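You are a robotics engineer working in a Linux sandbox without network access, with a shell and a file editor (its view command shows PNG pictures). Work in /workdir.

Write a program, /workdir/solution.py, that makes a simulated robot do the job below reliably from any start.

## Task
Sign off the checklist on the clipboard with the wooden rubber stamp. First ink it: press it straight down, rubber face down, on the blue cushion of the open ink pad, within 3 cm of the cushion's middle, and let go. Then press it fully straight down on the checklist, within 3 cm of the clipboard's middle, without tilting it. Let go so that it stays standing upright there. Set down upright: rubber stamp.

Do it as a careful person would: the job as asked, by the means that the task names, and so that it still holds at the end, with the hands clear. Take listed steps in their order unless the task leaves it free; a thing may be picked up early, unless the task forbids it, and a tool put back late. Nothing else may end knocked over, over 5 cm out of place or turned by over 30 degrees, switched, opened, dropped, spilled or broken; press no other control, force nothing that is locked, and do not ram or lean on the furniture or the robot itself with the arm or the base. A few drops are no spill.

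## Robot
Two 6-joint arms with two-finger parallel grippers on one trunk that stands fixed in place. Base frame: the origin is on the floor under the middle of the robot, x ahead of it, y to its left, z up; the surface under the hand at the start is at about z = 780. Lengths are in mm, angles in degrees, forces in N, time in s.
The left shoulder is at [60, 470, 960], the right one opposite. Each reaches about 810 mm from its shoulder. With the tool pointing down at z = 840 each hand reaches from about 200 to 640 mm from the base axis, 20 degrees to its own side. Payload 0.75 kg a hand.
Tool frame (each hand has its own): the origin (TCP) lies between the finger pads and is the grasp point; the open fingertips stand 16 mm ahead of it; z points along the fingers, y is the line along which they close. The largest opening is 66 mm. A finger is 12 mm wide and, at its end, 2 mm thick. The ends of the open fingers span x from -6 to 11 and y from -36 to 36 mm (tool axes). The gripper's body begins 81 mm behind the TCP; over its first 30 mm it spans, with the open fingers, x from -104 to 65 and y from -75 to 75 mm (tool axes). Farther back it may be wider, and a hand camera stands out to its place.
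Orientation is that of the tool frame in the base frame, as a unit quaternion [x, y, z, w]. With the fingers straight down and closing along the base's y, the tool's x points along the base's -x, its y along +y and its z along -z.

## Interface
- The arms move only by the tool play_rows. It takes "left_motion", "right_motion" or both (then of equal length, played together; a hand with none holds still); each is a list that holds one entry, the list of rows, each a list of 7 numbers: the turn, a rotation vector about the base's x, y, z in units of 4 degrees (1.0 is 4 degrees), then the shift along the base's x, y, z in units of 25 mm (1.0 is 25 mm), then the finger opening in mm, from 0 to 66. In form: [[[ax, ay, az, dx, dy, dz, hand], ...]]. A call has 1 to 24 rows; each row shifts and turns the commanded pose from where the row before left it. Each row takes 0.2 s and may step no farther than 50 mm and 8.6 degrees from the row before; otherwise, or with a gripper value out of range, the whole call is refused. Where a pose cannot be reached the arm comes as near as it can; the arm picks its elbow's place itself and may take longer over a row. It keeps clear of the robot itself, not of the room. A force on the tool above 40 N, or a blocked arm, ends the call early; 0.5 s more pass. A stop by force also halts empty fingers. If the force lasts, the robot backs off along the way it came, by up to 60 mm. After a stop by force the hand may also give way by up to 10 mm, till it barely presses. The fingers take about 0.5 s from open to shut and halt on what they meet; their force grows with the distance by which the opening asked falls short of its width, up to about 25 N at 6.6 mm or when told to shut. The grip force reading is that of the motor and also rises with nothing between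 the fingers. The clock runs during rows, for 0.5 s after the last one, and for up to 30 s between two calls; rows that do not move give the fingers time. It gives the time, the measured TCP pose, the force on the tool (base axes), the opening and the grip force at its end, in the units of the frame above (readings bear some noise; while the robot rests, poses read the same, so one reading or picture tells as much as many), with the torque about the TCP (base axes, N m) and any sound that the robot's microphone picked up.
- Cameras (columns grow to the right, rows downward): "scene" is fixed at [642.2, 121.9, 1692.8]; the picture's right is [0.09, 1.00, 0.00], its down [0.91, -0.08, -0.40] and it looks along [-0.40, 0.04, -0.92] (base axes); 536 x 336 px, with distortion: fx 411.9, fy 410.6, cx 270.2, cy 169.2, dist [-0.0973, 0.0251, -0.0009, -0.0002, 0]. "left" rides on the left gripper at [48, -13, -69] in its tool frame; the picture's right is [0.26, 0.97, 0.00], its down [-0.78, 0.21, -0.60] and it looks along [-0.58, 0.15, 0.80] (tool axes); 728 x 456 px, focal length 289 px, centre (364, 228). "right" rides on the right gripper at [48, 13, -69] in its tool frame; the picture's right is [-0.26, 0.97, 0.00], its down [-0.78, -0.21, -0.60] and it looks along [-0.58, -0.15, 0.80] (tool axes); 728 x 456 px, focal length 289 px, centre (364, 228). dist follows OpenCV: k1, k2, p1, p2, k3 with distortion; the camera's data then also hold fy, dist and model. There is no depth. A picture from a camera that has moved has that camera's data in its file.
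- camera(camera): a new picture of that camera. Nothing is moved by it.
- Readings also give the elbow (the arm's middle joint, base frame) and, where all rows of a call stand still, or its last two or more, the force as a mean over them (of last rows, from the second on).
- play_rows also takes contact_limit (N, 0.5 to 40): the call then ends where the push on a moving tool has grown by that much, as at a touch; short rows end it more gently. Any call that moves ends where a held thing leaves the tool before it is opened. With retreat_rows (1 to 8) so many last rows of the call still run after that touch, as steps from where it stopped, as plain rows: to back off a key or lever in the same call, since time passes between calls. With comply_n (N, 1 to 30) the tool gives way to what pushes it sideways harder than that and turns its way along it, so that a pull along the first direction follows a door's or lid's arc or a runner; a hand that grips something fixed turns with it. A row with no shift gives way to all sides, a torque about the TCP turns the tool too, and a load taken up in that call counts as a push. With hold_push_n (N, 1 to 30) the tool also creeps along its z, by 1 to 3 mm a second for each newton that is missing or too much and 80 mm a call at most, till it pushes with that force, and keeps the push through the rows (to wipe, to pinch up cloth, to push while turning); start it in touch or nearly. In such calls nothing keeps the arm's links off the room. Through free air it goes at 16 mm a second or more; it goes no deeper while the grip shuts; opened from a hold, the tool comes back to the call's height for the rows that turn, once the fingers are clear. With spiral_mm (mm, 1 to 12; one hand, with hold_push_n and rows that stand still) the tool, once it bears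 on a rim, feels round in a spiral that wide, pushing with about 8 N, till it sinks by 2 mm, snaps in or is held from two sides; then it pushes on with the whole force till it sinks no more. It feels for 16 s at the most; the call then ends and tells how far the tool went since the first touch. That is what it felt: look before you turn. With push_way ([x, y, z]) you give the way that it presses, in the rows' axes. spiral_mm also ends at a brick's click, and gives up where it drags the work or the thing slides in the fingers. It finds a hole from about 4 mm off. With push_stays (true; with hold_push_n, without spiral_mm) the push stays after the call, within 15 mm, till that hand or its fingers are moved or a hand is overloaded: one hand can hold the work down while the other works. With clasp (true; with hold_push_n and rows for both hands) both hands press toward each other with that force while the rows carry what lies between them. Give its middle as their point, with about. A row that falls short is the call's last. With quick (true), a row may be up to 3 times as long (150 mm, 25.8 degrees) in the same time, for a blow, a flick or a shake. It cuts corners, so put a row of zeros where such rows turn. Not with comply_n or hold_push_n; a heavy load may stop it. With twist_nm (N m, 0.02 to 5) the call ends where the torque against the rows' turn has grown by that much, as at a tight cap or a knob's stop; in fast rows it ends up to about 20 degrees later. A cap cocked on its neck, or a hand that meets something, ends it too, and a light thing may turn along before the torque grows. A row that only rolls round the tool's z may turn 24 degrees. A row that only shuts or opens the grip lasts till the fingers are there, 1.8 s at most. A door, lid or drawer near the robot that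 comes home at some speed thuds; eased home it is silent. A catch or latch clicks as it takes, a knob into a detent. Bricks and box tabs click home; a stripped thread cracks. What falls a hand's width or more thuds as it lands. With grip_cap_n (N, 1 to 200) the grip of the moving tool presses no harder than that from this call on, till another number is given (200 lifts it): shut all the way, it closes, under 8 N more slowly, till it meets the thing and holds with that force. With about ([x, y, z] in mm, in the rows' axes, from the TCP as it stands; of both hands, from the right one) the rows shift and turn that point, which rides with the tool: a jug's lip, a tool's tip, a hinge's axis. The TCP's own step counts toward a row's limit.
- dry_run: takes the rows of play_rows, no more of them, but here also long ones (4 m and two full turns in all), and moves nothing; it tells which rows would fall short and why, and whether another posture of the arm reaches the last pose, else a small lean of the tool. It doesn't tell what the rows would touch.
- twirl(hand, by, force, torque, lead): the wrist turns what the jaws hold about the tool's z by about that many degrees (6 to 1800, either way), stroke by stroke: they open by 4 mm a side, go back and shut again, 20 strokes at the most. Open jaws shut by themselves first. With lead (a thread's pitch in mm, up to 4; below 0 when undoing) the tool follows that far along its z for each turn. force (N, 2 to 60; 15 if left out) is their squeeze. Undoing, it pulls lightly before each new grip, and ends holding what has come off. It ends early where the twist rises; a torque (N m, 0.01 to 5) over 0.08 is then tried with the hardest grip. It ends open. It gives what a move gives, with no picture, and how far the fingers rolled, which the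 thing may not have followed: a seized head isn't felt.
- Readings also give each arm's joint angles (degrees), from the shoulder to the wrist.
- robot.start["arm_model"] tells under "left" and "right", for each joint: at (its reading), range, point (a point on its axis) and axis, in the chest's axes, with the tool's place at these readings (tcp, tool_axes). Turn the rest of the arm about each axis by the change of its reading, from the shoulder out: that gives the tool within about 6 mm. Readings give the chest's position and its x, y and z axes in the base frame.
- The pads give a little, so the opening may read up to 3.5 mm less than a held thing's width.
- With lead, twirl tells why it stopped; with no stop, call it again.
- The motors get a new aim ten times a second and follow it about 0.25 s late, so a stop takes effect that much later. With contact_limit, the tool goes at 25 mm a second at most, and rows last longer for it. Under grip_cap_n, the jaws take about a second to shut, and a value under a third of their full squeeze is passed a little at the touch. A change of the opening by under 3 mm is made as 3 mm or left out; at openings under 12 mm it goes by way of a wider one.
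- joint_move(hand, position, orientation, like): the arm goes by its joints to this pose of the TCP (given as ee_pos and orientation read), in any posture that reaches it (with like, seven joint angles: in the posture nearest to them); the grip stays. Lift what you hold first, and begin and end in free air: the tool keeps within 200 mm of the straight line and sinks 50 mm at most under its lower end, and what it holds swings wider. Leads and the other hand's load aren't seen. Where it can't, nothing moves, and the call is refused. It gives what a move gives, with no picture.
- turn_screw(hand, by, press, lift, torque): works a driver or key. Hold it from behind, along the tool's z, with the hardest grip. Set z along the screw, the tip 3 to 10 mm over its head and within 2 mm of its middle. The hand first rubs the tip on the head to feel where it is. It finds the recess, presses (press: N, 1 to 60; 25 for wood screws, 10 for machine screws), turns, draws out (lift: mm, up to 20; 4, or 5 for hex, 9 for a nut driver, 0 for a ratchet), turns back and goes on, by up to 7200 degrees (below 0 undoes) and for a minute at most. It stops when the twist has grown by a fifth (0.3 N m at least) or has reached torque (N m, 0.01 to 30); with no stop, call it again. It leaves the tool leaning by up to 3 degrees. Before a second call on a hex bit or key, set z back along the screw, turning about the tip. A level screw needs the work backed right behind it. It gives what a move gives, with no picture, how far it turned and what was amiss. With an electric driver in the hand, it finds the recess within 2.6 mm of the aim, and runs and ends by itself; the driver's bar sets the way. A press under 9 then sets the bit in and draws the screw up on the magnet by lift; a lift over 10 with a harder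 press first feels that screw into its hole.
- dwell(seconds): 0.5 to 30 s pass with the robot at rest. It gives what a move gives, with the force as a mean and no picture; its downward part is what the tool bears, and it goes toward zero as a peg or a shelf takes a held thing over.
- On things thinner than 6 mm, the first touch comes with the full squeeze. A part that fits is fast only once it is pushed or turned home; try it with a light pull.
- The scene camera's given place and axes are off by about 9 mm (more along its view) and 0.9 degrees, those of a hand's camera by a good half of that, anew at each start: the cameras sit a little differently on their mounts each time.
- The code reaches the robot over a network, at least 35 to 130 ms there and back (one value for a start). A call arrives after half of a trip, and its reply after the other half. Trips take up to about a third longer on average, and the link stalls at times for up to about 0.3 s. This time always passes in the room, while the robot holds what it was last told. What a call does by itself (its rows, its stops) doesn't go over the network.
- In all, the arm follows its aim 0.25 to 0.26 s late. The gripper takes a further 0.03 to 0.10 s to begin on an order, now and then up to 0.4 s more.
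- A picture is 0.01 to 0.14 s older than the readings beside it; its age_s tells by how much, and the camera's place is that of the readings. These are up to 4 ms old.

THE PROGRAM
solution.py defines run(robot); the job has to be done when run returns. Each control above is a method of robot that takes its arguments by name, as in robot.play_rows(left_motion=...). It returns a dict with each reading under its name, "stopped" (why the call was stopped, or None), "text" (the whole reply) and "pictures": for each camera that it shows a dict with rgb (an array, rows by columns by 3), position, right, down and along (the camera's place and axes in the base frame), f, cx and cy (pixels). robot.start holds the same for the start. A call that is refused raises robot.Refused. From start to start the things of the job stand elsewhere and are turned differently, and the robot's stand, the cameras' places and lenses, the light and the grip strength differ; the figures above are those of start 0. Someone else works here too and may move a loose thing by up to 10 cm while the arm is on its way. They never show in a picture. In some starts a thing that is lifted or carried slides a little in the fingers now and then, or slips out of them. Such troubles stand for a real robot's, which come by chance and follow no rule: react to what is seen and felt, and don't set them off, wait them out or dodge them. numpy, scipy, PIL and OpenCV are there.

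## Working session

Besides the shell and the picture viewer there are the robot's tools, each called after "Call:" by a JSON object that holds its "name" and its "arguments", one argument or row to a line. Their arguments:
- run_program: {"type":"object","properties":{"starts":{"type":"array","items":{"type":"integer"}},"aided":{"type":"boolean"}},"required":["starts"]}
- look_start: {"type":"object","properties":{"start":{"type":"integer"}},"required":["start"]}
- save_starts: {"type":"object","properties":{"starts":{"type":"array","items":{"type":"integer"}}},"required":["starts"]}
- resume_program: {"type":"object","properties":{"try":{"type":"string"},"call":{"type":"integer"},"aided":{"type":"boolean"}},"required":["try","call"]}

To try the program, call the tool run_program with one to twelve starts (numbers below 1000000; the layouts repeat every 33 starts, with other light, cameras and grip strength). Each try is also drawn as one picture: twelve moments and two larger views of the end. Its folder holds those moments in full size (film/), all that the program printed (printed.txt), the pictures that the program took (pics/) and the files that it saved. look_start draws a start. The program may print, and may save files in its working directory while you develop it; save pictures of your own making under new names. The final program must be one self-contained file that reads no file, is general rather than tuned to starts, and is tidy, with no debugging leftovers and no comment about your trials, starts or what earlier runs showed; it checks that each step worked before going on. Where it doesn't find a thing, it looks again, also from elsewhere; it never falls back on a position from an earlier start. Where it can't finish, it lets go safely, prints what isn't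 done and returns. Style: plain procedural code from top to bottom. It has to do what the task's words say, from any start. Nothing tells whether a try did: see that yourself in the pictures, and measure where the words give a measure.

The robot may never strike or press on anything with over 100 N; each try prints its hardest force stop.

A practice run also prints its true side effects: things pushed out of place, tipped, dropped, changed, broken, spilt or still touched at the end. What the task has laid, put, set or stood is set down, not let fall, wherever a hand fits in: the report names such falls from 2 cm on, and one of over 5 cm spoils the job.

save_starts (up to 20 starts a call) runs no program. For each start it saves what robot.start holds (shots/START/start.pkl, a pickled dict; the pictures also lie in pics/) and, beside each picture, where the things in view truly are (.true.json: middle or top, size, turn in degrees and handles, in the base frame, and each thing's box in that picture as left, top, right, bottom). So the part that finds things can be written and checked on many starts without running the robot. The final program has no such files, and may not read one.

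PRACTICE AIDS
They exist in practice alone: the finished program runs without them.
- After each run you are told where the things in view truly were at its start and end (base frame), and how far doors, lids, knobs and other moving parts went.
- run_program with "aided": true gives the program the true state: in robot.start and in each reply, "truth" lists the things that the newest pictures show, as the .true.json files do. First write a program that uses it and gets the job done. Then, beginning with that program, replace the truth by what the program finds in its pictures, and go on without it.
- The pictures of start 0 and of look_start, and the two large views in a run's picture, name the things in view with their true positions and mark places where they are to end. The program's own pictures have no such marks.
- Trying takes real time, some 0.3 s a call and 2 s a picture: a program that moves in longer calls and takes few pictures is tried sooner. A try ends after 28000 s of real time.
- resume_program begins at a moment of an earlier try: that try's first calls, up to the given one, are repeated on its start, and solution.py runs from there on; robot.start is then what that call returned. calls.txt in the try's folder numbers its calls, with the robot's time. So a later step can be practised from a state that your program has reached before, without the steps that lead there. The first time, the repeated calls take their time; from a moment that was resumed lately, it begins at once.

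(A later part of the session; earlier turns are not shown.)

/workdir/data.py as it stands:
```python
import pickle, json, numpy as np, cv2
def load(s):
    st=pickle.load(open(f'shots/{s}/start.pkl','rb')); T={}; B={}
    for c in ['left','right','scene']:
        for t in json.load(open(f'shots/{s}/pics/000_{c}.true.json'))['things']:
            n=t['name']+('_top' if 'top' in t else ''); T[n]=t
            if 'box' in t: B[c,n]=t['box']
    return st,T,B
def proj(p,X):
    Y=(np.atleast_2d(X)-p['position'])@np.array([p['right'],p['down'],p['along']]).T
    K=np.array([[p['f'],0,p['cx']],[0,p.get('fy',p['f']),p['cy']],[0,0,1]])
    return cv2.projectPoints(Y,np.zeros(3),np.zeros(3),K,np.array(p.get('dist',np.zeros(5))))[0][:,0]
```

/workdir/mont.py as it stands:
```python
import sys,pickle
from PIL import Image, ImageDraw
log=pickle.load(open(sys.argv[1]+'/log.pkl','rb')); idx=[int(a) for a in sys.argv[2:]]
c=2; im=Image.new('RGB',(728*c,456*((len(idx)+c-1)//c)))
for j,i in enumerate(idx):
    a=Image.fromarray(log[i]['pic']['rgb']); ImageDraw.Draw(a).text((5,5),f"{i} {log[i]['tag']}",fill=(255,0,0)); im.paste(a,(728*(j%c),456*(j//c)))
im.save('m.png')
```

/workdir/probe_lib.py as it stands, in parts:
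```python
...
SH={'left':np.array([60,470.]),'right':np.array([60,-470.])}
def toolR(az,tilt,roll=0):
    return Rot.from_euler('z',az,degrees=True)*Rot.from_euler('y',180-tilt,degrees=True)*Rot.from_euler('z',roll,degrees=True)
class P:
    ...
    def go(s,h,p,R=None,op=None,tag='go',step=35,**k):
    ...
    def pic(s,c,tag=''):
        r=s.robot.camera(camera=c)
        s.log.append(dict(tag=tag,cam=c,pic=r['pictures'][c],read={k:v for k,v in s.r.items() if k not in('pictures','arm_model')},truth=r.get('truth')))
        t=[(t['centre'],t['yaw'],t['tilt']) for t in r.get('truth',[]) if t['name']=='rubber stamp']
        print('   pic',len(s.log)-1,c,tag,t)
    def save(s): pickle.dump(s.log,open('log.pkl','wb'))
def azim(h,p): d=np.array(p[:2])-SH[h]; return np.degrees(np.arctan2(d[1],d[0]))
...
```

```bash
cd /workdir; cat >> probe_lib.py <<'E'
def joints(h,p,R):
    M=R.as_matrix(); d=np.array(p)-200*M[:,2]-[*SH[h],960]; D=np.linalg.norm(d)
    if D>605: return None
    yaw=np.arctan2(d[1],d[0]); out=np.array([np.cos(yaw),np.sin(yaw),0]); side=np.array([-out[1],out[0],0])
    el=np.arcsin(d[2]/D)+np.arccos((305.9**2+D*D-300**2)/(2*305.9*D))
    f=(d-305.9*(np.cos(el)*out+[0,0,np.sin(el)]))/300
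    ax=np.cross(f,M[:,2]); pitch=np.arctan2(np.linalg.norm(ax),f@M[:,2]); ax/=np.linalg.norm(ax)
    j5=np.arctan2(np.cross(side,ax)@f,side@ax); j7=np.arctan2(np.cross(ax,M[:,1])@M[:,2],ax@M[:,1])
    j2=78.7-np.degrees(el); j4=90-j2+np.degrees(np.arctan2(-f[2],f@out))
    return np.array([np.degrees(yaw),j2,j4,*np.degrees([j5,pitch,j7])])
E
cat > t.py <<'E'
from probe_lib import *
for e in pickle.load(open('runs/004_start1/log.pkl','rb'))[:2]:
    r=e['read']
    for h in SH: print(h,r[h+'_joint angles'],joints(h,r[h+'_ee_pos'],Rot.from_quat(r[h+'_orientation'])).round(1))
E
python3 t.py
cat probe_lib.py > solution.py; cat >> solution.py <<'E'
def run(robot):
    s=P(robot)
    k=np.array(s.truth['rubber stamp']['handles'][0]); pad=np.array(s.truth['ink pad_top']['top']); clip=np.array(s.truth['clipboard']['centre'])
    h=min(SH,key=lambda h:np.linalg.norm(k[:2]-SH[h])); o='left' if h=='right' else 'right'
    s.go(o,[300,SH[o][1]*1.3,1050]); s.go(h,[300,SH[h][1]*1.3,1050]); s.pic('scene','parked')
    a0=azim(h,k); sg=1 if h=='right' else -1
    for az,t,back in [(0,0,70),(a0,0,40),(a0+sg*60,0,50),(a0+sg*60,30,40),(a0+sg*60,55,40),(a0,20,40),(a0-sg*50,30,40),(a0-sg*50,50,40)]:
        R=toolR(az,t); z=R.apply([0,0,1])
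        s.go(h,k-z*back+[0,0,70],R); s.go(h,k-z*back+[0,0,0],R); s.pic(h,f'stamp {az:.0f} {t}')
        s.go(h,k-z*back+[0,0,70],R)
    s.go(h,[300,SH[h][1]*1.3,1050],toolR(0,0))
    h='right'
    s.go(h,pad+[0,0,150],toolR(0,10)); s.pic(h,'pad')
    s.go(h,pad+[0,0,80],toolR(0,10)); s.pic(h,'pad')
    s.go(h,[300,SH[h][1]*1.3,1050],toolR(0,0))
    h='left'
    s.go(h,clip+[0,0,230],toolR(0,0)); s.pic(h,'clip')
    s.go(h,clip+[0,0,120],toolR(0,0)); s.pic(h,'clip')
    s.go(h,clip+[-60,0,60],toolR(0,0))
    for op in (66,50,34,18): s.go(h,s.cmd[h][0],op=op); s.go(h,s.cmd[h][0],op=op); s.pic(h,f'fingers {op}')
    s.go(h,clip+[0,0,230],toolR(0,0),op=66)
    s.save()
E
```

```text
left [4.1, -21.6, 0.0, 113.0, 0.6, 89.4, 4.1] [ -4.2 -21.7 113.   -0.5  89.4  -4.2]
right [50.6, 26.1, 0.0, 80.4, -0.4, 73.1, 50.4] [50.5 26.  80.4 -0.4 73.1 50.3]
left [4.1, -21.7, 0.0, 113.1, 0.6, 89.4, 4.1] [ -4.2 -21.8 113.1  -0.5  89.4  -4.1]
right [76.2, 21.2, 0.0, 113.9, -72.4, 57.4, 125.7] [ 76.2  21.1 114.  -72.4  57.3 125.7]
```

Call:
{"name": "run_program", "arguments": {
  "starts": [11,19,29],
  "aided": true
}}

```text
start 11: the program ran to its end; ended at 65 s after 59 calls; force stops 0; side effects: none; picture: runs/005_start11/film.png
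truly, at the start (base frame, mm): rubber stamp middle [394.0, -29.0, 819.0], turned -90.0 degrees; ink pad top [367.0, -197.0, 794.0], turned -67.0 degrees; clipboard middle [385.0, 281.0, 789.0], turned 170.0 degrees; ink pad middle [400.0, -183.0, 788.0], turned -67.0 degrees; shirt back panel middle [640.0, -41.0, 783.0], its own corners [[544.0, 248.0, 783.0], [550.0, -325.0, 782.0], [588.0, -306.0, 784.0], [661.0, 120.0, 785.0]], 57% lying open
truly, at the end (base frame, mm): rubber stamp middle [394.0, -29.0, 819.0], turned -90.0 degrees; ink pad top [367.0, -197.0, 794.0], turned -67.0 degrees; clipboard middle [385.0, 281.0, 789.0], turned 170.0 degrees; looped cloth scrap middle [660.0, 387.0, 785.0]; bundle ticket middle [666.0, 419.0, 780.0], its own corners [[630.0, 435.0, 780.0], [641.0, 390.0, 780.0], [701.0, 404.0, 780.0], [691.0, 449.0, 780.0]], 100% lying open; uncut label strip middle [616.0, -658.0, 750.0], its own corners [[315.0, -585.0, 750.0], [307.0, -643.0, 750.0], [917.0, -731.0, 750.0], [925.0, -673.0, 750.0]], 100% lying open
, 819.0], -90.0, 0)]
go 48.0 [ 368.7 -198.2  880.3] cmd-p [-1.7  1.2 -6.3] rot [-0.7  0.4 -0.4] F [1.6, 3.0, 5.7] op 66.0 0.0 [44.6, 13.8, 0.0, 108.4, -8.7, 50.1, 49.3] 
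   pic 10 right pad [([394.0, -29.0, 819.0], -90.0, 0)]
go 51.2 [ 298.1 -608.7 1052. ] cmd-p [ 1.9 -2.3 -2. ] rot [-1.   0.5  0.1] F [-9.4, 6.0, -7.7] op 66.0 0.0 [-31.1, -15.6, 0.0, 108.2, 1.2, 87.7, -31.1] 
go 53.7 [ 379.1  284.2 1020.6] cmd-p [ 5.9 -3.2 -1.6] rot [ 0.5 -0.3 -0.2] F [-10.9, 7.8, -4.8] op 66.0 0.1 [29.9, 2.4, 0.0, 94.7, 0.5, 83.1, 30.1] 
   pic 11 left clip [([394.0, -29.0, 819.0], -90.0, 0)]
go 55.1 [384.7 281.5 917.9] cmd-p [ 0.3 -0.5 -8.9] rot [ 0.7  0.3 -0.3] F [4.0, -0.7, 6.1] op 66.0 0.1 [29.9, 8.4, 0.0, 107.3, 0.5, 63.6, 29.9] 
   pic 12 left clip [([394.0, -29.0, 819.0], -90.0, 0)]
go 56.4 [323.4 282.9 849.4] cmd-p [ 1.6 -1.9 -0.4] rot [-0.2 -0.9 -0.3] F [11.2, -7.4, -2.4] op 66.0 0.1 [35.1, 8.2, 0.0, 123.4, 0.6, 49.3, 35.0] 
go 57.1 [322.9 282.8 849. ] cmd-p [ 2.1 -1.8  0. ] rot [-0.1 -0.8 -0.3] F [11.3, -7.4, -2.3] op 66.0 0.1 [35.2, 8.1, 0.0, 123.6, 0.6, 49.0, 35.1] 
go 57.8 [322.8 282.9 848.9] cmd-p [ 2.2 -1.9  0.1] rot [-0.1 -0.8 -0.3] F [11.5, -6.1, -3.3] op 66.0 0.0 [35.2, 8.1, 0.0, 123.6, 0.5, 49.0, 35.1] 
   pic 13 left fingers 66 [([394.0, -29.0, 819.0], -90.0, 0)]
go 58.9 [322.4 283.1 848.7] cmd-p [ 2.6 -2.1  0.3] rot [-0.2 -0.8 -0.3] F [11.9, -7.9, -3.3] op 50.0 0.0 [35.3, 8.1, 0.0, 123.7, 0.4, 49.0, 35.2] 
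go 59.6 [322.4 283.2 848.8] cmd-p [ 2.6 -2.2  0.2] rot [-0.2 -0.8 -0.3] F [11.6, -6.0, -3.5] op 50.0 0.0 [35.3, 8.1, 0.0, 123.8, 0.4, 48.9, 35.2] 
   pic 14 left fingers 50 [([394.0, -29.0, 819.0], -90.0, 0)]
go 60.6 [321.9 282.8 848.8] cmd-p [ 3.1 -1.8  0.2] rot [-0.2 -0.7 -0.3] F [9.5, -5.0, -2.8] op 34.0 0.1 [35.4, 8.1, 0.0, 123.8, 0.3, 48.9, 35.5] 
go 61.3 [321.6 282.7 848.8] cmd-p [ 3.4 -1.7  0.2] rot [-0.2 -0.7 -0.3] F [8.4, -5.9, -3.7] op 34.0 0.1 [35.4, 8.0, 0.0, 123.8, 0.3, 48.9, 35.5] 
   pic 15 left fingers 34 [([394.0, -29.0, 819.0], -90.0, 0)]
go 62.4 [321.8 283.  848.8] cmd-p [ 3.2 -2.   0.2] rot [-0.2 -0.6 -0.3] F [7.3, -4.3, -2.7] op 18.0 0.1 [35.5, 8.0, 0.0, 123.8, 0.2, 48.9, 35.6] 
go 63.1 [321.7 283.  848.9] cmd-p [ 3.3 -2.   0.1] rot [-0.2 -0.6 -0.3] F [7.3, -3.9, -4.4] op 18.0 0.1 [35.5, 8.0, 0.0, 123.9, 0.2, 48.9, 35.6] 
   pic 16 left fingers 18 [([394.0, -29.0, 819.0], -90.0, 0)]
go 64.9 [ 381.2  281.4 1016.9] cmd-p [ 3.8 -0.4  2.1] rot [ 0.3 -0.2 -0.3] F [-7.9, 3.3, -7.5] op 66.0 0.1 [30.2, 3.1, 0.0, 94.5, 0.4, 82.5, 30.4]

start 19: the program ran to its end; ended at 69 s after 59 calls; force stops 0; side effects: none; picture: runs/005_start19/film.png
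truly, at the start (base frame, mm): rubber stamp middle [378.0, 73.0, 819.0], turned -90.0 degrees; ink pad top [528.0, -59.0, 794.0], turned -27.0 degrees; clipboard middle [506.0, 383.0, 789.0], turned 1.0 degrees; ink pad middle [545.0, -27.0, 788.0], turned -27.0 degrees; looped cloth scrap middle [760.0, 387.0, 785.0]; bundle ticket middle [766.0, 419.0, 780.0], its own corners [[730.0, 435.0, 780.0], [741.0, 390.0, 780.0], [801.0, 404.0, 780.0], [791.0, 449.0, 780.0]], 100% lying open
truly, at the end (base frame, mm): rubber stamp middle [378.0, 73.0, 819.0], turned -90.0 degrees; ink pad top [528.0, -59.0, 794.0], turned -27.0 degrees; clipboard middle [506.0, 383.0, 789.0], turned 1.0 degrees; looped cloth scrap middle [760.0, 387.0, 785.0]; bundle ticket middle [766.0, 419.0, 780.0], its own corners [[730.0, 435.0, 780.0], [741.0, 390.0, 780.0], [801.0, 404.0, 780.0], [791.0, 449.0, 780.0]], 100% lying open
], -90.0, 0)]
go 50.1 [515.1 -81.7 859.1] cmd-p [12.9 22.7 14.9] rot [ 1.1 -2.  -0.4] F [25.6, 24.1, -0.6] op 65.9 0.1 [42.5, 55.4, 0.0, 39.3, -6.2, 80.2, 42.8] 
   pic 10 right pad [([378.0, 73.0, 819.0], -90.0, 0)]
go 54.5 [ 290.4 -630.3 1061.1] cmd-p [  9.6  19.3 -11.1] rot [-1.6 -0.   0.2] F [-7.7, 7.1, -8.4] op 65.9 0.1 [-35.7, -14.2, 0.0, 105.1, 1.3, 90.1, -35.6] 
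go 56.9 [ 505.4  383.3 1020.6] cmd-p [ 0.6 -0.3 -1.6] rot [ 0.3  0.5 -0.1] F [-17.4, 3.6, -8.1] op 65.9 0.1 [10.9, 18.6, 0.0, 72.3, 0.3, 88.7, 10.9] 
   pic 11 left clip [([378.0, 73.0, 819.0], -90.0, 0)]
go 58.4 [507.7 382.3 917.4] cmd-p [-1.7  0.7 -8.4] rot [ 0.3  0.7 -0.2] F [4.2, -0.3, 5.7] op 65.9 0.1 [11.0, 22.4, 0.0, 86.5, 0.2, 70.3, 11.1] 
   pic 12 left clip [([378.0, 73.0, 819.0], -90.0, 0)]
go 59.6 [444.7 386.4 843.9] cmd-p [ 1.3 -3.4  5.1] rot [-0.1 -1.  -0.2] F [15.9, -3.2, -3.4] op 65.9 0.0 [12.2, 19.6, 0.0, 107.1, 0.2, 54.4, 12.1] 
go 60.4 [444.3 386.6 843. ] cmd-p [ 1.7 -3.6  6. ] rot [ 0.  -1.  -0.1] F [15.3, -3.0, -3.9] op 65.9 0.1 [12.2, 19.6, 0.0, 107.3, 0.2, 54.1, 12.1] 
go 61.2 [444.1 386.6 843. ] cmd-p [ 1.9 -3.6  6. ] rot [ 0.  -1.  -0.1] F [14.8, -2.9, -3.6] op 65.9 0.1 [12.2, 19.5, 0.0, 107.3, 0.2, 54.1, 12.1] 
   pic 13 left fingers 66 [([378.0, 73.0, 819.0], -90.0, 0)]
go 62.3 [443.8 386.9 843. ] cmd-p [ 2.2 -3.9  6. ] rot [-0.1 -0.7 -0.2] F [16.1, -2.2, -3.6] op 49.9 0.1 [12.2, 19.4, 0.0, 107.6, 0.1, 53.7, 12.3] 
go 63.1 [443.6 386.9 843. ] cmd-p [ 2.4 -3.9  6. ] rot [-0.1 -0.7 -0.2] F [15.9, -2.9, -4.1] op 49.9 0.0 [12.2, 19.3, 0.0, 107.7, 0.1, 53.7, 12.3] 
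   pic 14 left fingers 50 [([378.0, 73.0, 819.0], -90.0, 0)]
go 64.1 [443.1 386.9 843.2] cmd-p [ 2.9 -3.9  5.8] rot [-0.1 -0.8 -0.2] F [2.7, 0.3, -5.9] op 33.9 0.1 [12.2, 19.3, 0.0, 107.7, 0.1, 53.9, 12.3] 
go 64.9 [443.2 386.9 843.3] cmd-p [ 2.8 -3.9  5.7] rot [-0.1 -0.8 -0.2] F [2.1, 0.3, -5.7] op 33.9 0.1 [12.2, 19.3, 0.0, 107.7, 0.1, 53.9, 12.3] 
   pic 15 left fingers 34 [([378.0, 73.0, 819.0], -90.0, 0)]
go 66.0 [443.1 386.6 843.4] cmd-p [ 2.9 -3.6  5.6] rot [ 0.  -0.8 -0.2] F [12.0, -1.7, -3.9] op 17.9 0.0 [12.2, 19.3, 0.0, 107.7, 0.2, 53.9, 12.3] 
go 66.8 [443.2 386.4 843.7] cmd-p [ 2.8 -3.4  5.3] rot [ 0.  -0.8 -0.2] F [11.1, -1.9, -3.1] op 17.9 0.0 [12.2, 19.2, 0.0, 107.7, 0.2, 53.9, 12.3] 
   pic 16 left fingers 18 [([378.0, 73.0, 819.0], -90.0, 0)]
go 68.6 [ 506.1  382.2 1019.3] cmd-p [-0.1  0.8 -0.3] rot [ 0.1  0.3 -0.3] F [-19.1, 2.5, -6.9] op 65.9 0.1 [11.1, 19.0, 0.0, 72.1, 0.1, 88.7, 11.3]

start 29: the program ran to its end; ended at 65 s after 59 calls; force stops 0; side effects: none; picture: runs/005_start29/film.png
truly, at the start (base frame, mm): rubber stamp middle [442.0, -143.0, 819.0], turned -90.0 degrees; ink pad top [412.0, -303.0, 794.0], turned -107.0 degrees; clipboard middle [390.0, 207.0, 789.0], turned -17.0 degrees; ink pad middle [447.0, -313.0, 788.0], turned -107.0 degrees; shirt back panel middle [690.0, -141.0, 783.0], its own corners [[594.0, 148.0, 783.0], [600.0, -425.0, 782.0], [638.0, -406.0, 784.0], [711.0, 20.0, 785.0]], 57% lying open
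truly, at the end (base frame, mm): rubber stamp middle [442.0, -143.0, 819.0], turned -90.0 degrees; ink pad top [412.0, -303.0, 794.0], turned -107.0 degrees; clipboard middle [390.0, 207.0, 789.0], turned -17.0 degrees; looped cloth scrap middle [710.0, 287.0, 785.0]; bundle ticket middle [716.0, 319.0, 780.0], its own corners [[680.0, 335.0, 780.0], [691.0, 290.0, 780.0], [751.0, 304.0, 780.0], [741.0, 349.0, 780.0]], 100% lying open; ink pad middle [447.0, -313.0, 788.0], turned -107.0 degrees
9 [ 411.6 -303.4  883. ] cmd-p [ 0.4  0.4 -9. ] rot [-0.4  0.6  0.1] F [3.1, 1.6, 6.7] op 66.0 0.0 [27.7, 9.2, 0.0, 114.6, -6.3, 46.9, 31.7] 
   pic 10 right pad [([442.0, -143.0, 819.0], -90.0, 0)]
go 49.8 [ 297.4 -606.5 1051.9] cmd-p [ 2.6 -4.5 -1.9] rot [-0.7  0.3  0.2] F [-9.3, 6.6, -9.4] op 66.0 0.0 [-30.4, -16.0, 0.0, 108.5, 0.7, 87.6, -30.3] 
go 52.7 [ 388.   210.2 1024.8] cmd-p [ 2.  -3.2 -5.8] rot [ 0.5  0.1 -0.1] F [-13.6, 11.6, -7.5] op 66.0 0.0 [38.2, 11.3, 0.0, 82.1, 0.4, 86.2, 38.3] 
   pic 11 left clip [([442.0, -143.0, 819.0], -90.0, 0)]
go 54.2 [390.6 207.5 921.7] cmd-p [ -0.6  -0.5 -12.7] rot [ 0.9  0.7 -0.3] F [3.7, -2.2, 6.7] op 66.0 0.1 [38.3, 15.9, 0.0, 95.8, 0.3, 67.2, 38.4] 
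   pic 12 left clip [([442.0, -143.0, 819.0], -90.0, 0)]
go 55.5 [328.5 208.7 849.4] cmd-p [ 1.5 -1.7 -0.4] rot [-0.2 -0.5 -0.2] F [11.0, -10.1, -2.4] op 66.0 0.1 [44.1, 15.8, 0.0, 111.8, 0.3, 52.9, 44.0] 
go 56.2 [328.  208.6 848.8] cmd-p [ 2.  -1.6  0.2] rot [-0.2 -0.5 -0.2] F [10.8, -8.6, -1.6] op 66.0 0.0 [44.2, 15.8, 0.0, 112.0, 0.3, 52.7, 44.1] 
go 57.0 [327.9 208.7 848.8] cmd-p [ 2.1 -1.7  0.2] rot [-0.2 -0.5 -0.2] F [10.8, -10.0, -2.7] op 66.0 0.0 [44.2, 15.8, 0.0, 112.0, 0.3, 52.7, 44.1] 
   pic 13 left fingers 66 [([442.0, -143.0, 819.0], -90.0, 0)]
go 58.1 [327.4 209.  847.9] cmd-p [ 2.6 -2.   1.1] rot [-0.2 -0.3 -0.2] F [12.0, -11.0, -4.0] op 49.9 0.1 [44.2, 15.8, 0.0, 112.3, 0.2, 52.4, 44.3] 
go 58.9 [327.3 209.1 847.9] cmd-p [ 2.7 -2.1  1.1] rot [-0.2 -0.3 -0.2] F [11.5, -9.9, -5.6] op 49.9 0.1 [44.2, 15.7, 0.0, 112.3, 0.2, 52.4, 44.3] 
   pic 14 left fingers 50 [([442.0, -143.0, 819.0], -90.0, 0)]
go 60.0 [326.7 208.6 847.9] cmd-p [ 3.3 -1.6  1.1] rot [-0.  -0.5  0.3] F [10.0, -10.1, -4.2] op 34.0 0.1 [44.2, 15.7, 0.0, 112.3, 0.5, 52.3, 43.5] 
go 60.8 [326.7 208.8 847.9] cmd-p [ 3.3 -1.8  1.1] rot [-0.  -0.5  0.3] F [9.3, -9.2, -3.3] op 34.0 0.0 [44.2, 15.7, 0.0, 112.4, 0.5, 52.3, 43.5] 
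   pic 15 left fingers 34 [([442.0, -143.0, 819.0], -90.0, 0)]
go 61.9 [326.7 209.  847.9] cmd-p [ 3.3 -2.   1.1] rot [ 0.  -0.5 -0.2] F [9.4, -10.5, -3.4] op 17.9 0.0 [44.2, 15.7, 0.0, 112.4, 0.4, 52.3, 44.0] 
go 62.6 [326.6 209.1 847.9] cmd-p [ 3.4 -2.1  1.1] rot [ 0.  -0.5 -0.1] F [8.7, -9.9, -2.8] op 17.9 0.0 [44.2, 15.6, 0.0, 112.4, 0.4, 52.3, 44.0] 
   pic 16 left fingers 18 [([442.0, -143.0, 819.0], -90.0, 0)]
go 64.6 [ 388.2  207.1 1018.2] cmd-p [ 1.8 -0.1  0.8] rot [ 0.3 -0.3 -0.1] F [-8.6, 7.4, -7.7] op 65.5 0.0 [38.5, 12.2, 0.0, 82.2, 0.4, 85.8, 38.6]
```

```bash
cd /workdir; python3 mont.py runs/005_start29 3 4 5 7 10 11 13 15
```

```text
(no output)
```

View /workdir/m.png

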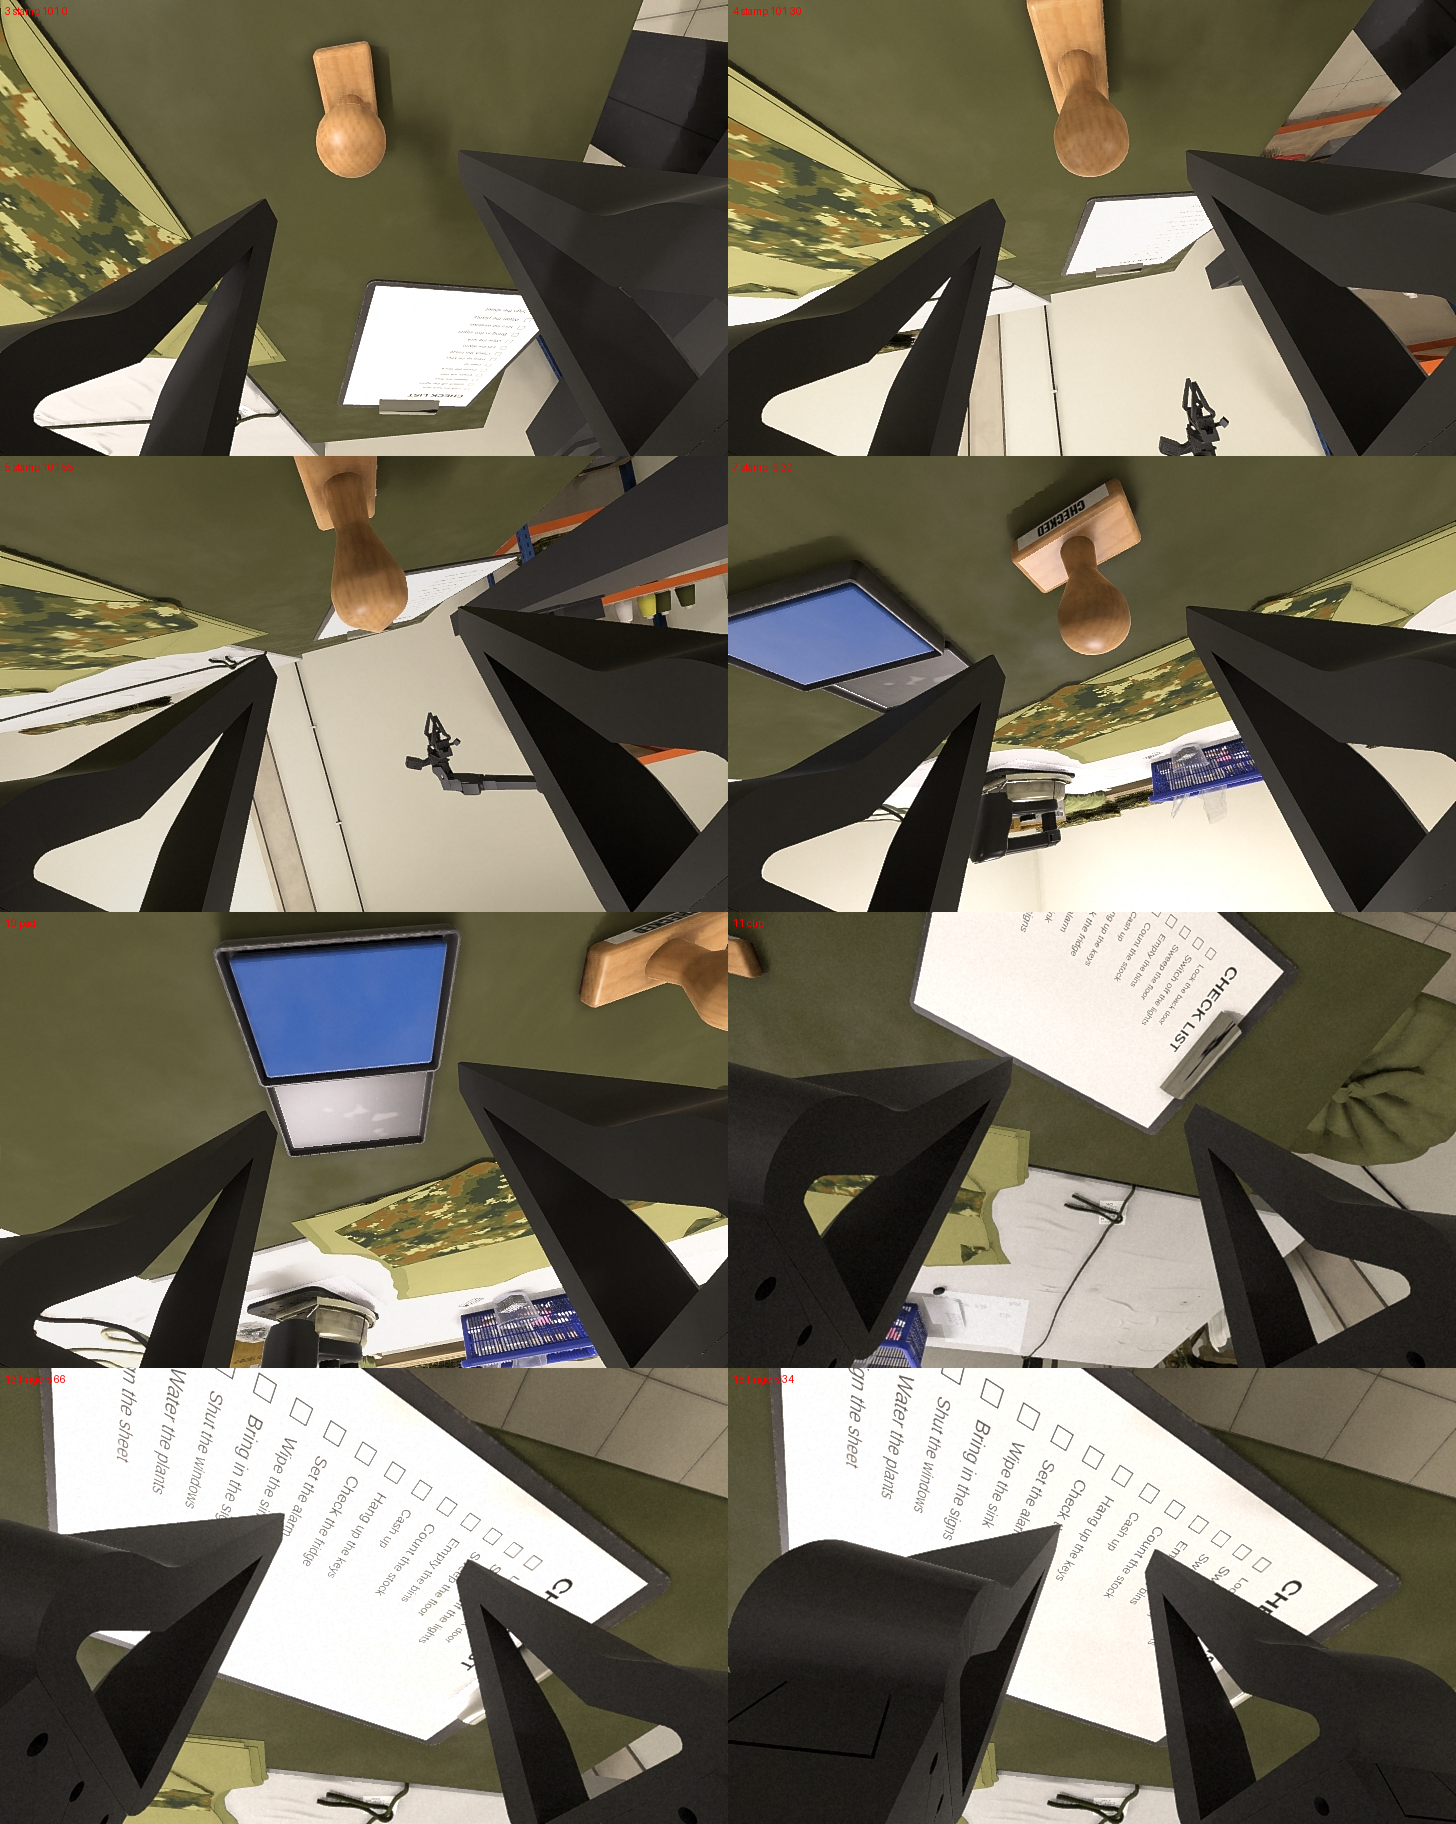

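```bash
cd /workdir; cat > vis0.py <<'E'
import numpy as np, cv2, pickle
from scipy.spatial.transform import Rotation as Rot
from scipy.optimize import least_squares
def axes(p): return np.array([p['right'],p['down'],p['along']])
def lens(p): return np.array([[p['f'],0,p['cx']],[0,p.get('fy',p['f']),p['cy']],[0,0,1.]]),np.array(p.get('dist',np.zeros(5)),float)
def project(p,X):
    Y=(np.atleast_2d(X)-p['position'])@axes(p).T
    return cv2.projectPoints(Y,np.zeros(3),np.zeros(3),*lens(p))[0][:,0]
def rays(p,uv):
    xy=cv2.undistortPoints(np.array(uv,float).reshape(-1,1,2),*lens(p))[:,0]
    d=np.c_[xy,np.ones(len(xy))]@axes(p); return d/np.linalg.norm(d,axis=1)[:,None]
def table_colour(p):
    im=p['rgb'][::4,::4].reshape(-1,3).astype(float)+1
    r,g,b=im.T; ok=(g>1.3*b)&(abs(np.log(r/g)-.03)<.15)&(g>35)&(g<125)
    return np.median(im[ok],0)
def wood(p):
    t=table_colour(p); im=cv2.GaussianBlur(p['rgb'].astype(np.float32),(0,0),.8)
    e=im[...,0]-t[0]/t[1]*im[...,1]
    return (e>.11*im[...,1])&(e>7)&(e>.45*cv2.dilate(e,np.ones((5,5))))
def outline(mask):
    cs=cv2.findContours(mask.astype(np.uint8),cv2.RETR_EXTERNAL,cv2.CHAIN_APPROX_NONE)[0]
    uv=np.vstack([c[:,0] for c in cs]); h,w=mask.shape
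    return uv[(uv[:,0]>1)&(uv[:,1]>1)&(uv[:,0]<w-2)&(uv[:,1]<h-2)]
def gap(parts,eye,d):
    out=np.full(len(d),np.inf)
    for P in parts:
        V=P-eye; m=V.mean(0); m/=np.linalg.norm(m)
        if len(P)>4:
            a=np.cross(m,[.6,.64,.48]); a/=np.linalg.norm(a)
            flat=(V@np.c_[a,np.cross(m,a)])/(V@m)[:,None]
            V=V[cv2.convexHull((flat*1e3).astype(np.float32),returnPoints=False)[:,0]]
        n=np.cross(V,np.roll(V,-1,0)); n/=np.linalg.norm(n,axis=1)[:,None]+1e-12
        n*=-np.sign(n@m)[:,None]
        out=np.minimum(out,(d@n.T).max(1))
    return out
def rings(prof,n=20):
    a=np.arange(n)*2*np.pi/n
    return np.vstack([np.c_[r*np.cos(a),r*np.sin(a),np.full(n,z)] for z,r in prof])
def box(hx,hy,z0,z1,c):
    S=np.array([[x,y,z] for x in(-1,1) for y in(-1,1) for z in(-1,1)]); h=np.array([hx,hy,(z1-z0)/2])
    return np.vstack([S*(h-c+c*np.eye(3)[i]) for i in range(3)])+[0,0,(z0+z1)/2]
E
cat > fitmodel.py <<'E'
from vis0 import *
from scipy.sparse import lil_matrix
obs=[]
for s in (11,19,29):
    for e in pickle.load(open(f'runs/005_start{s}/log.pkl','rb')):
        if not e['tag'].startswith('stamp'): continue
        p=e['pic']; t=[t for t in e['truth'] if t['name']=='rubber stamp'][0]
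        m=wood(p); n,lab,st,ce=cv2.connectedComponentsWithStats(m.astype(np.uint8))
        k=project(p,t['handles'][0])[0]
        i=min([i for i in range(1,n) if st[i,4]>1500],key=lambda i:np.linalg.norm(ce[i]-k))
        uv=outline(lab==i)[::2]; obs.append((p,uv,rays(p,uv),np.array([*t['centre'][:2],780.]),s,e['tag']))
Z=[20,27,33,39,46,53,58,63,68,72,75.5]
def model(m):
    prof=list(zip(Z,m[4:15]))+[(78,m[15])]
    return [box(31,m[0],m[1],m[2],m[3]),rings(prof[:2]),rings(prof[1:3]),rings(prof[2:4]),rings(prof[3:5]),rings(prof[4:])]
def one(M,o,x):
    R=Rot.from_rotvec(x[3:],degrees=True)*Rot.from_euler('z',-90,degrees=True)
    return gap([R.apply(P-[0,0,50])+[0,0,50]+o[3]+x[:3] for P in M],o[0]['position'],o[2])*289+.45
m=np.array([13,4,22,2, 8,7.5,7.5,9,12,15,16,16,14.5,12,7,1.])
X=np.zeros((len(obs),6))
for sc in (20,5,1.5):
    for i,o in enumerate(obs): X[i]=least_squares(lambda x:np.r_[one(model(m),o,x),x/[10,10,10,4,4,4]],X[i],loss='cauchy',f_scale=sc).x
N=[len(o[2]) for o in obs]; S=lil_matrix((sum(N),16+6*len(obs)),dtype=int); S[:,:16]=1
for i in range(len(obs)): S[sum(N[:i]):sum(N[:i+1]),16+6*i:22+6*i]=1
def f(v):
    M=model(v[:16]); return np.concatenate([one(M,o,v[16+6*i:22+6*i]) for i,o in enumerate(obs)])
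r=least_squares(f,np.r_[m,X.ravel()],jac_sparsity=S,loss='cauchy',f_scale=1,max_nfev=60,x_scale='jac')
m=r.x[:16]; print(m.round(2)); X=r.x[16:].reshape(-1,6); tiles=[]
for o,x in zip(obs,X):
    e=one(model(m),o,x); print(o[4],o[5],x.round(1),'inl',np.mean(abs(e)<1.5).round(2),np.median(abs(e)).round(2))
    im=o[0]['rgb'].copy()
    for (u,v),g in zip(o[1],e): im[v,u]=(0,255,0) if abs(g)<1.5 else (255,0,0) if g>0 else (0,0,255)
    tiles.append(im[:230,250:480])
cv2.imwrite('m.png',np.vstack([np.hstack(tiles[i:i+8]) for i in (0,8,16)])[...,::-1])
E
time python3 fitmodel.py
```

```text
[14.88  5.62 19.28  2.09 12.62  8.05  7.46  8.53 11.73 14.46 16.15 16.1
 15.07 12.42  6.27 -1.08]
11 stamp 0 0 [ 4.3  4.1 -6.6  1.6 -0.1  5.2] inl 0.94 0.44
11 stamp 53 0 [ 4.8 12.4 -6.2  0.5 -0.4  3.8] inl 0.97 0.37
11 stamp 113 0 [-3.7 16.  -4.4  1.9 -1.3  4.6] inl 1.0 0.25
11 stamp 113 30 [-0.1 14.7  2.1 -1.3 -4.4  3.2] inl 0.97 0.33
11 stamp 113 55 [ 2.7 11.9  4.2 -1.1 -6.4  0.8] inl 0.97 0.35
11 stamp 53 20 [ 6.1 11.8 -0.6 -1.1 -1.5  0.9] inl 0.78 0.53
11 stamp 3 30 [ 2.3  2.5 -1.8 -1.2  6.3  4.2] inl 0.8 0.48
11 stamp 3 50 [ 1.2 -0.  -2.2 -2.9  6.1  2.4] inl 0.69 0.58
19 stamp 0 0 [-4.6  7.8 -3.7  1.3  1.2  4. ] inl 0.99 0.26
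19 stamp -51 0 [-0.7  9.9 -3.9  1.8  1.2  4.5] inl 1.0 0.28
19 stamp -111 0 [ 3.8  9.5 -1.1  0.8  0.8  4.3] inl 1.0 0.3
19 stamp -111 30 [ 2.   4.8 -3.6  1.9  2.6  3.4] inl 1.0 0.29
19 stamp -111 55 [ 2.8  0.4 -1.2  2.6  2.9  1.5] inl 1.0 0.29
19 stamp -51 20 [ 0.6  8.7 -7.6  1.1  1.7  6.4] inl 0.85 0.48
19 stamp -1 30 [ 2.   9.  -7.  -0.5  1.7  4.6] inl 0.74 0.37
19 stamp -1 50 [23.5 11.4 -8.3 -3.7 19.2  2.6] inl 0.5 1.65
29 stamp 0 0 [ 6.1 -8.  -8.3 -2.9 -1.4  4.3] inl 0.98 0.31
29 stamp 41 0 [ 5.8 -4.1 -7.8 -3.2 -1.5  3.2] inl 0.95 0.36
29 stamp 101 0 [ 3.4 -3.3 -5.8 -2.6 -0.7  4.1] inl 1.0 0.27
29 stamp 101 30 [-3.6  0.3 -9.1 -3.9 -1.5  4.4] inl 1.0 0.26
29 stamp 101 55 [-8.5  5.3 -7.7 -3.6 -2.2  4.1] inl 1.0 0.27
29 stamp 41 20 [ 4.8 -1.  -8.3 -3.8 -1.8  1.1] inl 0.75 0.64
29 stamp -9 30 [ 8.5 -3.1 -2.3 -3.6 -0.3  4.3] inl 0.75 0.34
29 stamp -9 50 [  9.7   2.1   3.   -3.5 -10.9   3.8] inl 0.49 1.52
real	0m36.210s
user	0m35.964s
sys	0m0.245s
```

View /workdir/m.png

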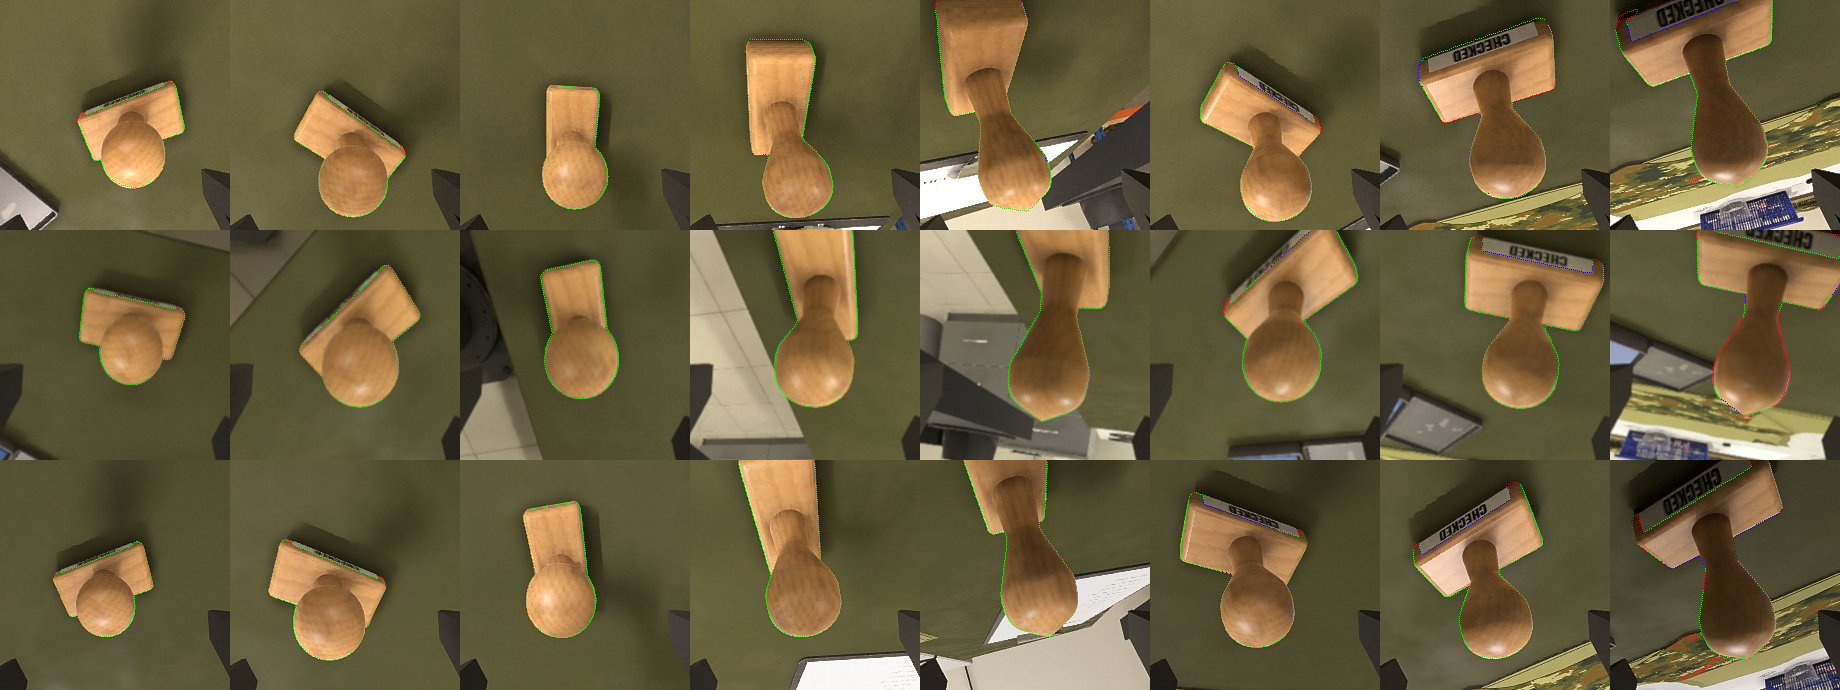

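```bash
cd /workdir; python3 - <<'E'
s=open('fitmodel.py').read()
s=s.replace("m=np.array([13,4,22,2, 8,7.5,7.5,9,12,15,16,16,14.5,12,7,1.])","""m=np.array([15,4,20,1.5, 9,8,7.5,8.5,11.7,14.4,16,16,15,12.4,6.3,.5])
def rob(r,s):
    s=np.where(r>0,4*s,s); return np.sign(r)*s*np.sqrt(np.log1p((r/s)**2))""")
s=s.replace("np.r_[one(model(m),o,x),x/[10,10,10,4,4,4]],X[i],loss='cauchy',f_scale=sc)","np.r_[rob(one(model(m),o,x),sc),3*x/[10,10,10,4,4,4]],X[i])").replace("(20,5,1.5)","(3,1,.6)")
s=s.replace("[one(M,o,v[16+6*i:22+6*i]) for","[rob(one(M,o,v[16+6*i:22+6*i]),.5) for").replace("loss='cauchy',f_scale=1,max_nfev=60","max_nfev=50")
s=s.replace("def model(m):\n    prof=list(zip(Z,m[4:15]))+[(78,m[15])]","def model(m):\n    prof=list(zip(Z,m[4:15]))+[(78,.3)]; prof[0]=(19,9)").replace("box(31,m[0]","box(30.5+m[15],m[0]")
open('fitmodel.py','w').write(s)
E
time python3 fitmodel.py
cat > fitfing.py <<'E'
from vis0 import *
from data import load
def grey_dark(p):
    t=table_colour(p); im=cv2.GaussianBlur(p['rgb'].astype(np.float32),(0,0),1.)
    return (im[...,1]-im[...,2]<.45*(t[1]-t[2]))&(im.max(2)<1.15*t[1])
tiles=[]
for s in range(0,40,3):
    st,_,_=load(s)
    for h in ('left','right'):
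        p=st['pictures'][h]; im=p['rgb'].copy(); uv=outline(grey_dark(p)); im[uv[:,1],uv[:,0]]=(255,0,0); tiles.append(im[100:330,180:560])
cv2.imwrite('m.png',np.vstack([np.hstack(tiles[i:i+4]) for i in range(0,20,4)])[...,::-1])
E
python3 fitfing.py
```

```text
[15.45 -0.11 15.14  2.04  9.    8.05  7.47  9.29 12.14 14.8  16.16 15.96
 14.91 11.24  4.85  1.03]
11 stamp 0 0 [ 3.7  4.  -4.7  1.2 -0.9  4.8] inl 0.75 0.43
11 stamp 53 0 [ 4.4 12.2 -4.9  1.6 -1.4  4.3] inl 0.8 0.39
11 stamp 113 0 [-3.8 16.5 -4.6  3.  -0.9  4.7] inl 1.0 0.14
11 stamp 113 30 [-0.5 16.   2.6  3.5 -3.3  2.7] inl 1.0 0.23
11 stamp 113 55 [ 2.2 13.3  5.1  2.9 -4.6 -0. ] inl 0.99 0.3
11 stamp 53 20 [ 5.9 11.8  0.7  1.  -2.5  3.8] inl 0.78 0.36
11 stamp 3 30 [ 2.1  2.6 -0.3 -1.2 -0.   4.1] inl 1.0 0.3
11 stamp 3 50 [-0.2  0.1 -0.3 -3.   0.9  2.2] inl 0.69 0.61
19 stamp 0 0 [-4.7  7.6 -2.2  1.6 -0.2  4.1] inl 0.97 0.35
19 stamp -51 0 [-1.  10.1 -2.3  0.9 -0.3  4.7] inl 1.0 0.35
19 stamp -111 0 [ 3.8  9.4 -0.6 -0.2  1.   4.1] inl 1.0 0.22
19 stamp -111 30 [ 1.9  4.4 -2.7 -0.4  3.4  3.5] inl 1.0 0.24
19 stamp -111 55 [ 2.7 -0.1 -0.5 -1.5  4.6  2.9] inl 1.0 0.23
19 stamp -51 20 [ 0.4  9.  -5.8 -0.4 -0.8  1. ] inl 0.75 0.53
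19 stamp -1 30 [ 1.6  8.9 -5.6 -0.1 -1.   4.8] inl 0.77 0.35
19 stamp -1 50 [ 6.2  9.4 -3.6 -1.6 -1.4  4.3] inl 0.69 0.56
29 stamp 0 0 [ 5.8 -7.9 -6.6 -3.2 -2.8  4.5] inl 0.98 0.42
29 stamp 41 0 [ 5.1 -4.2 -6.2 -2.5 -2.4  3.6] inl 0.75 0.35
29 stamp 101 0 [ 3.4 -3.  -5.6 -1.4 -1.   3.9] inl 1.0 0.23
29 stamp 101 30 [-3.7  1.  -8.6 -0.8 -1.3  4.4] inl 1.0 0.22
29 stamp 101 55 [-8.6  5.7 -6.9 -0.1 -1.7  4. ] inl 1.0 0.24
29 stamp 41 20 [ 4.3 -1.1 -6.7 -2.6 -2.3  4.2] inl 0.77 0.33
29 stamp -9 30 [ 8.2 -2.9 -1.  -4.4 -3.1  3.9] inl 0.78 0.33
29 stamp -9 50 [-28.1   8.   20.    1.5 -10.4  11.1] inl 0.2 13.22
real	0m27.830s
user	0m27.457s
sys	0m0.195s
```

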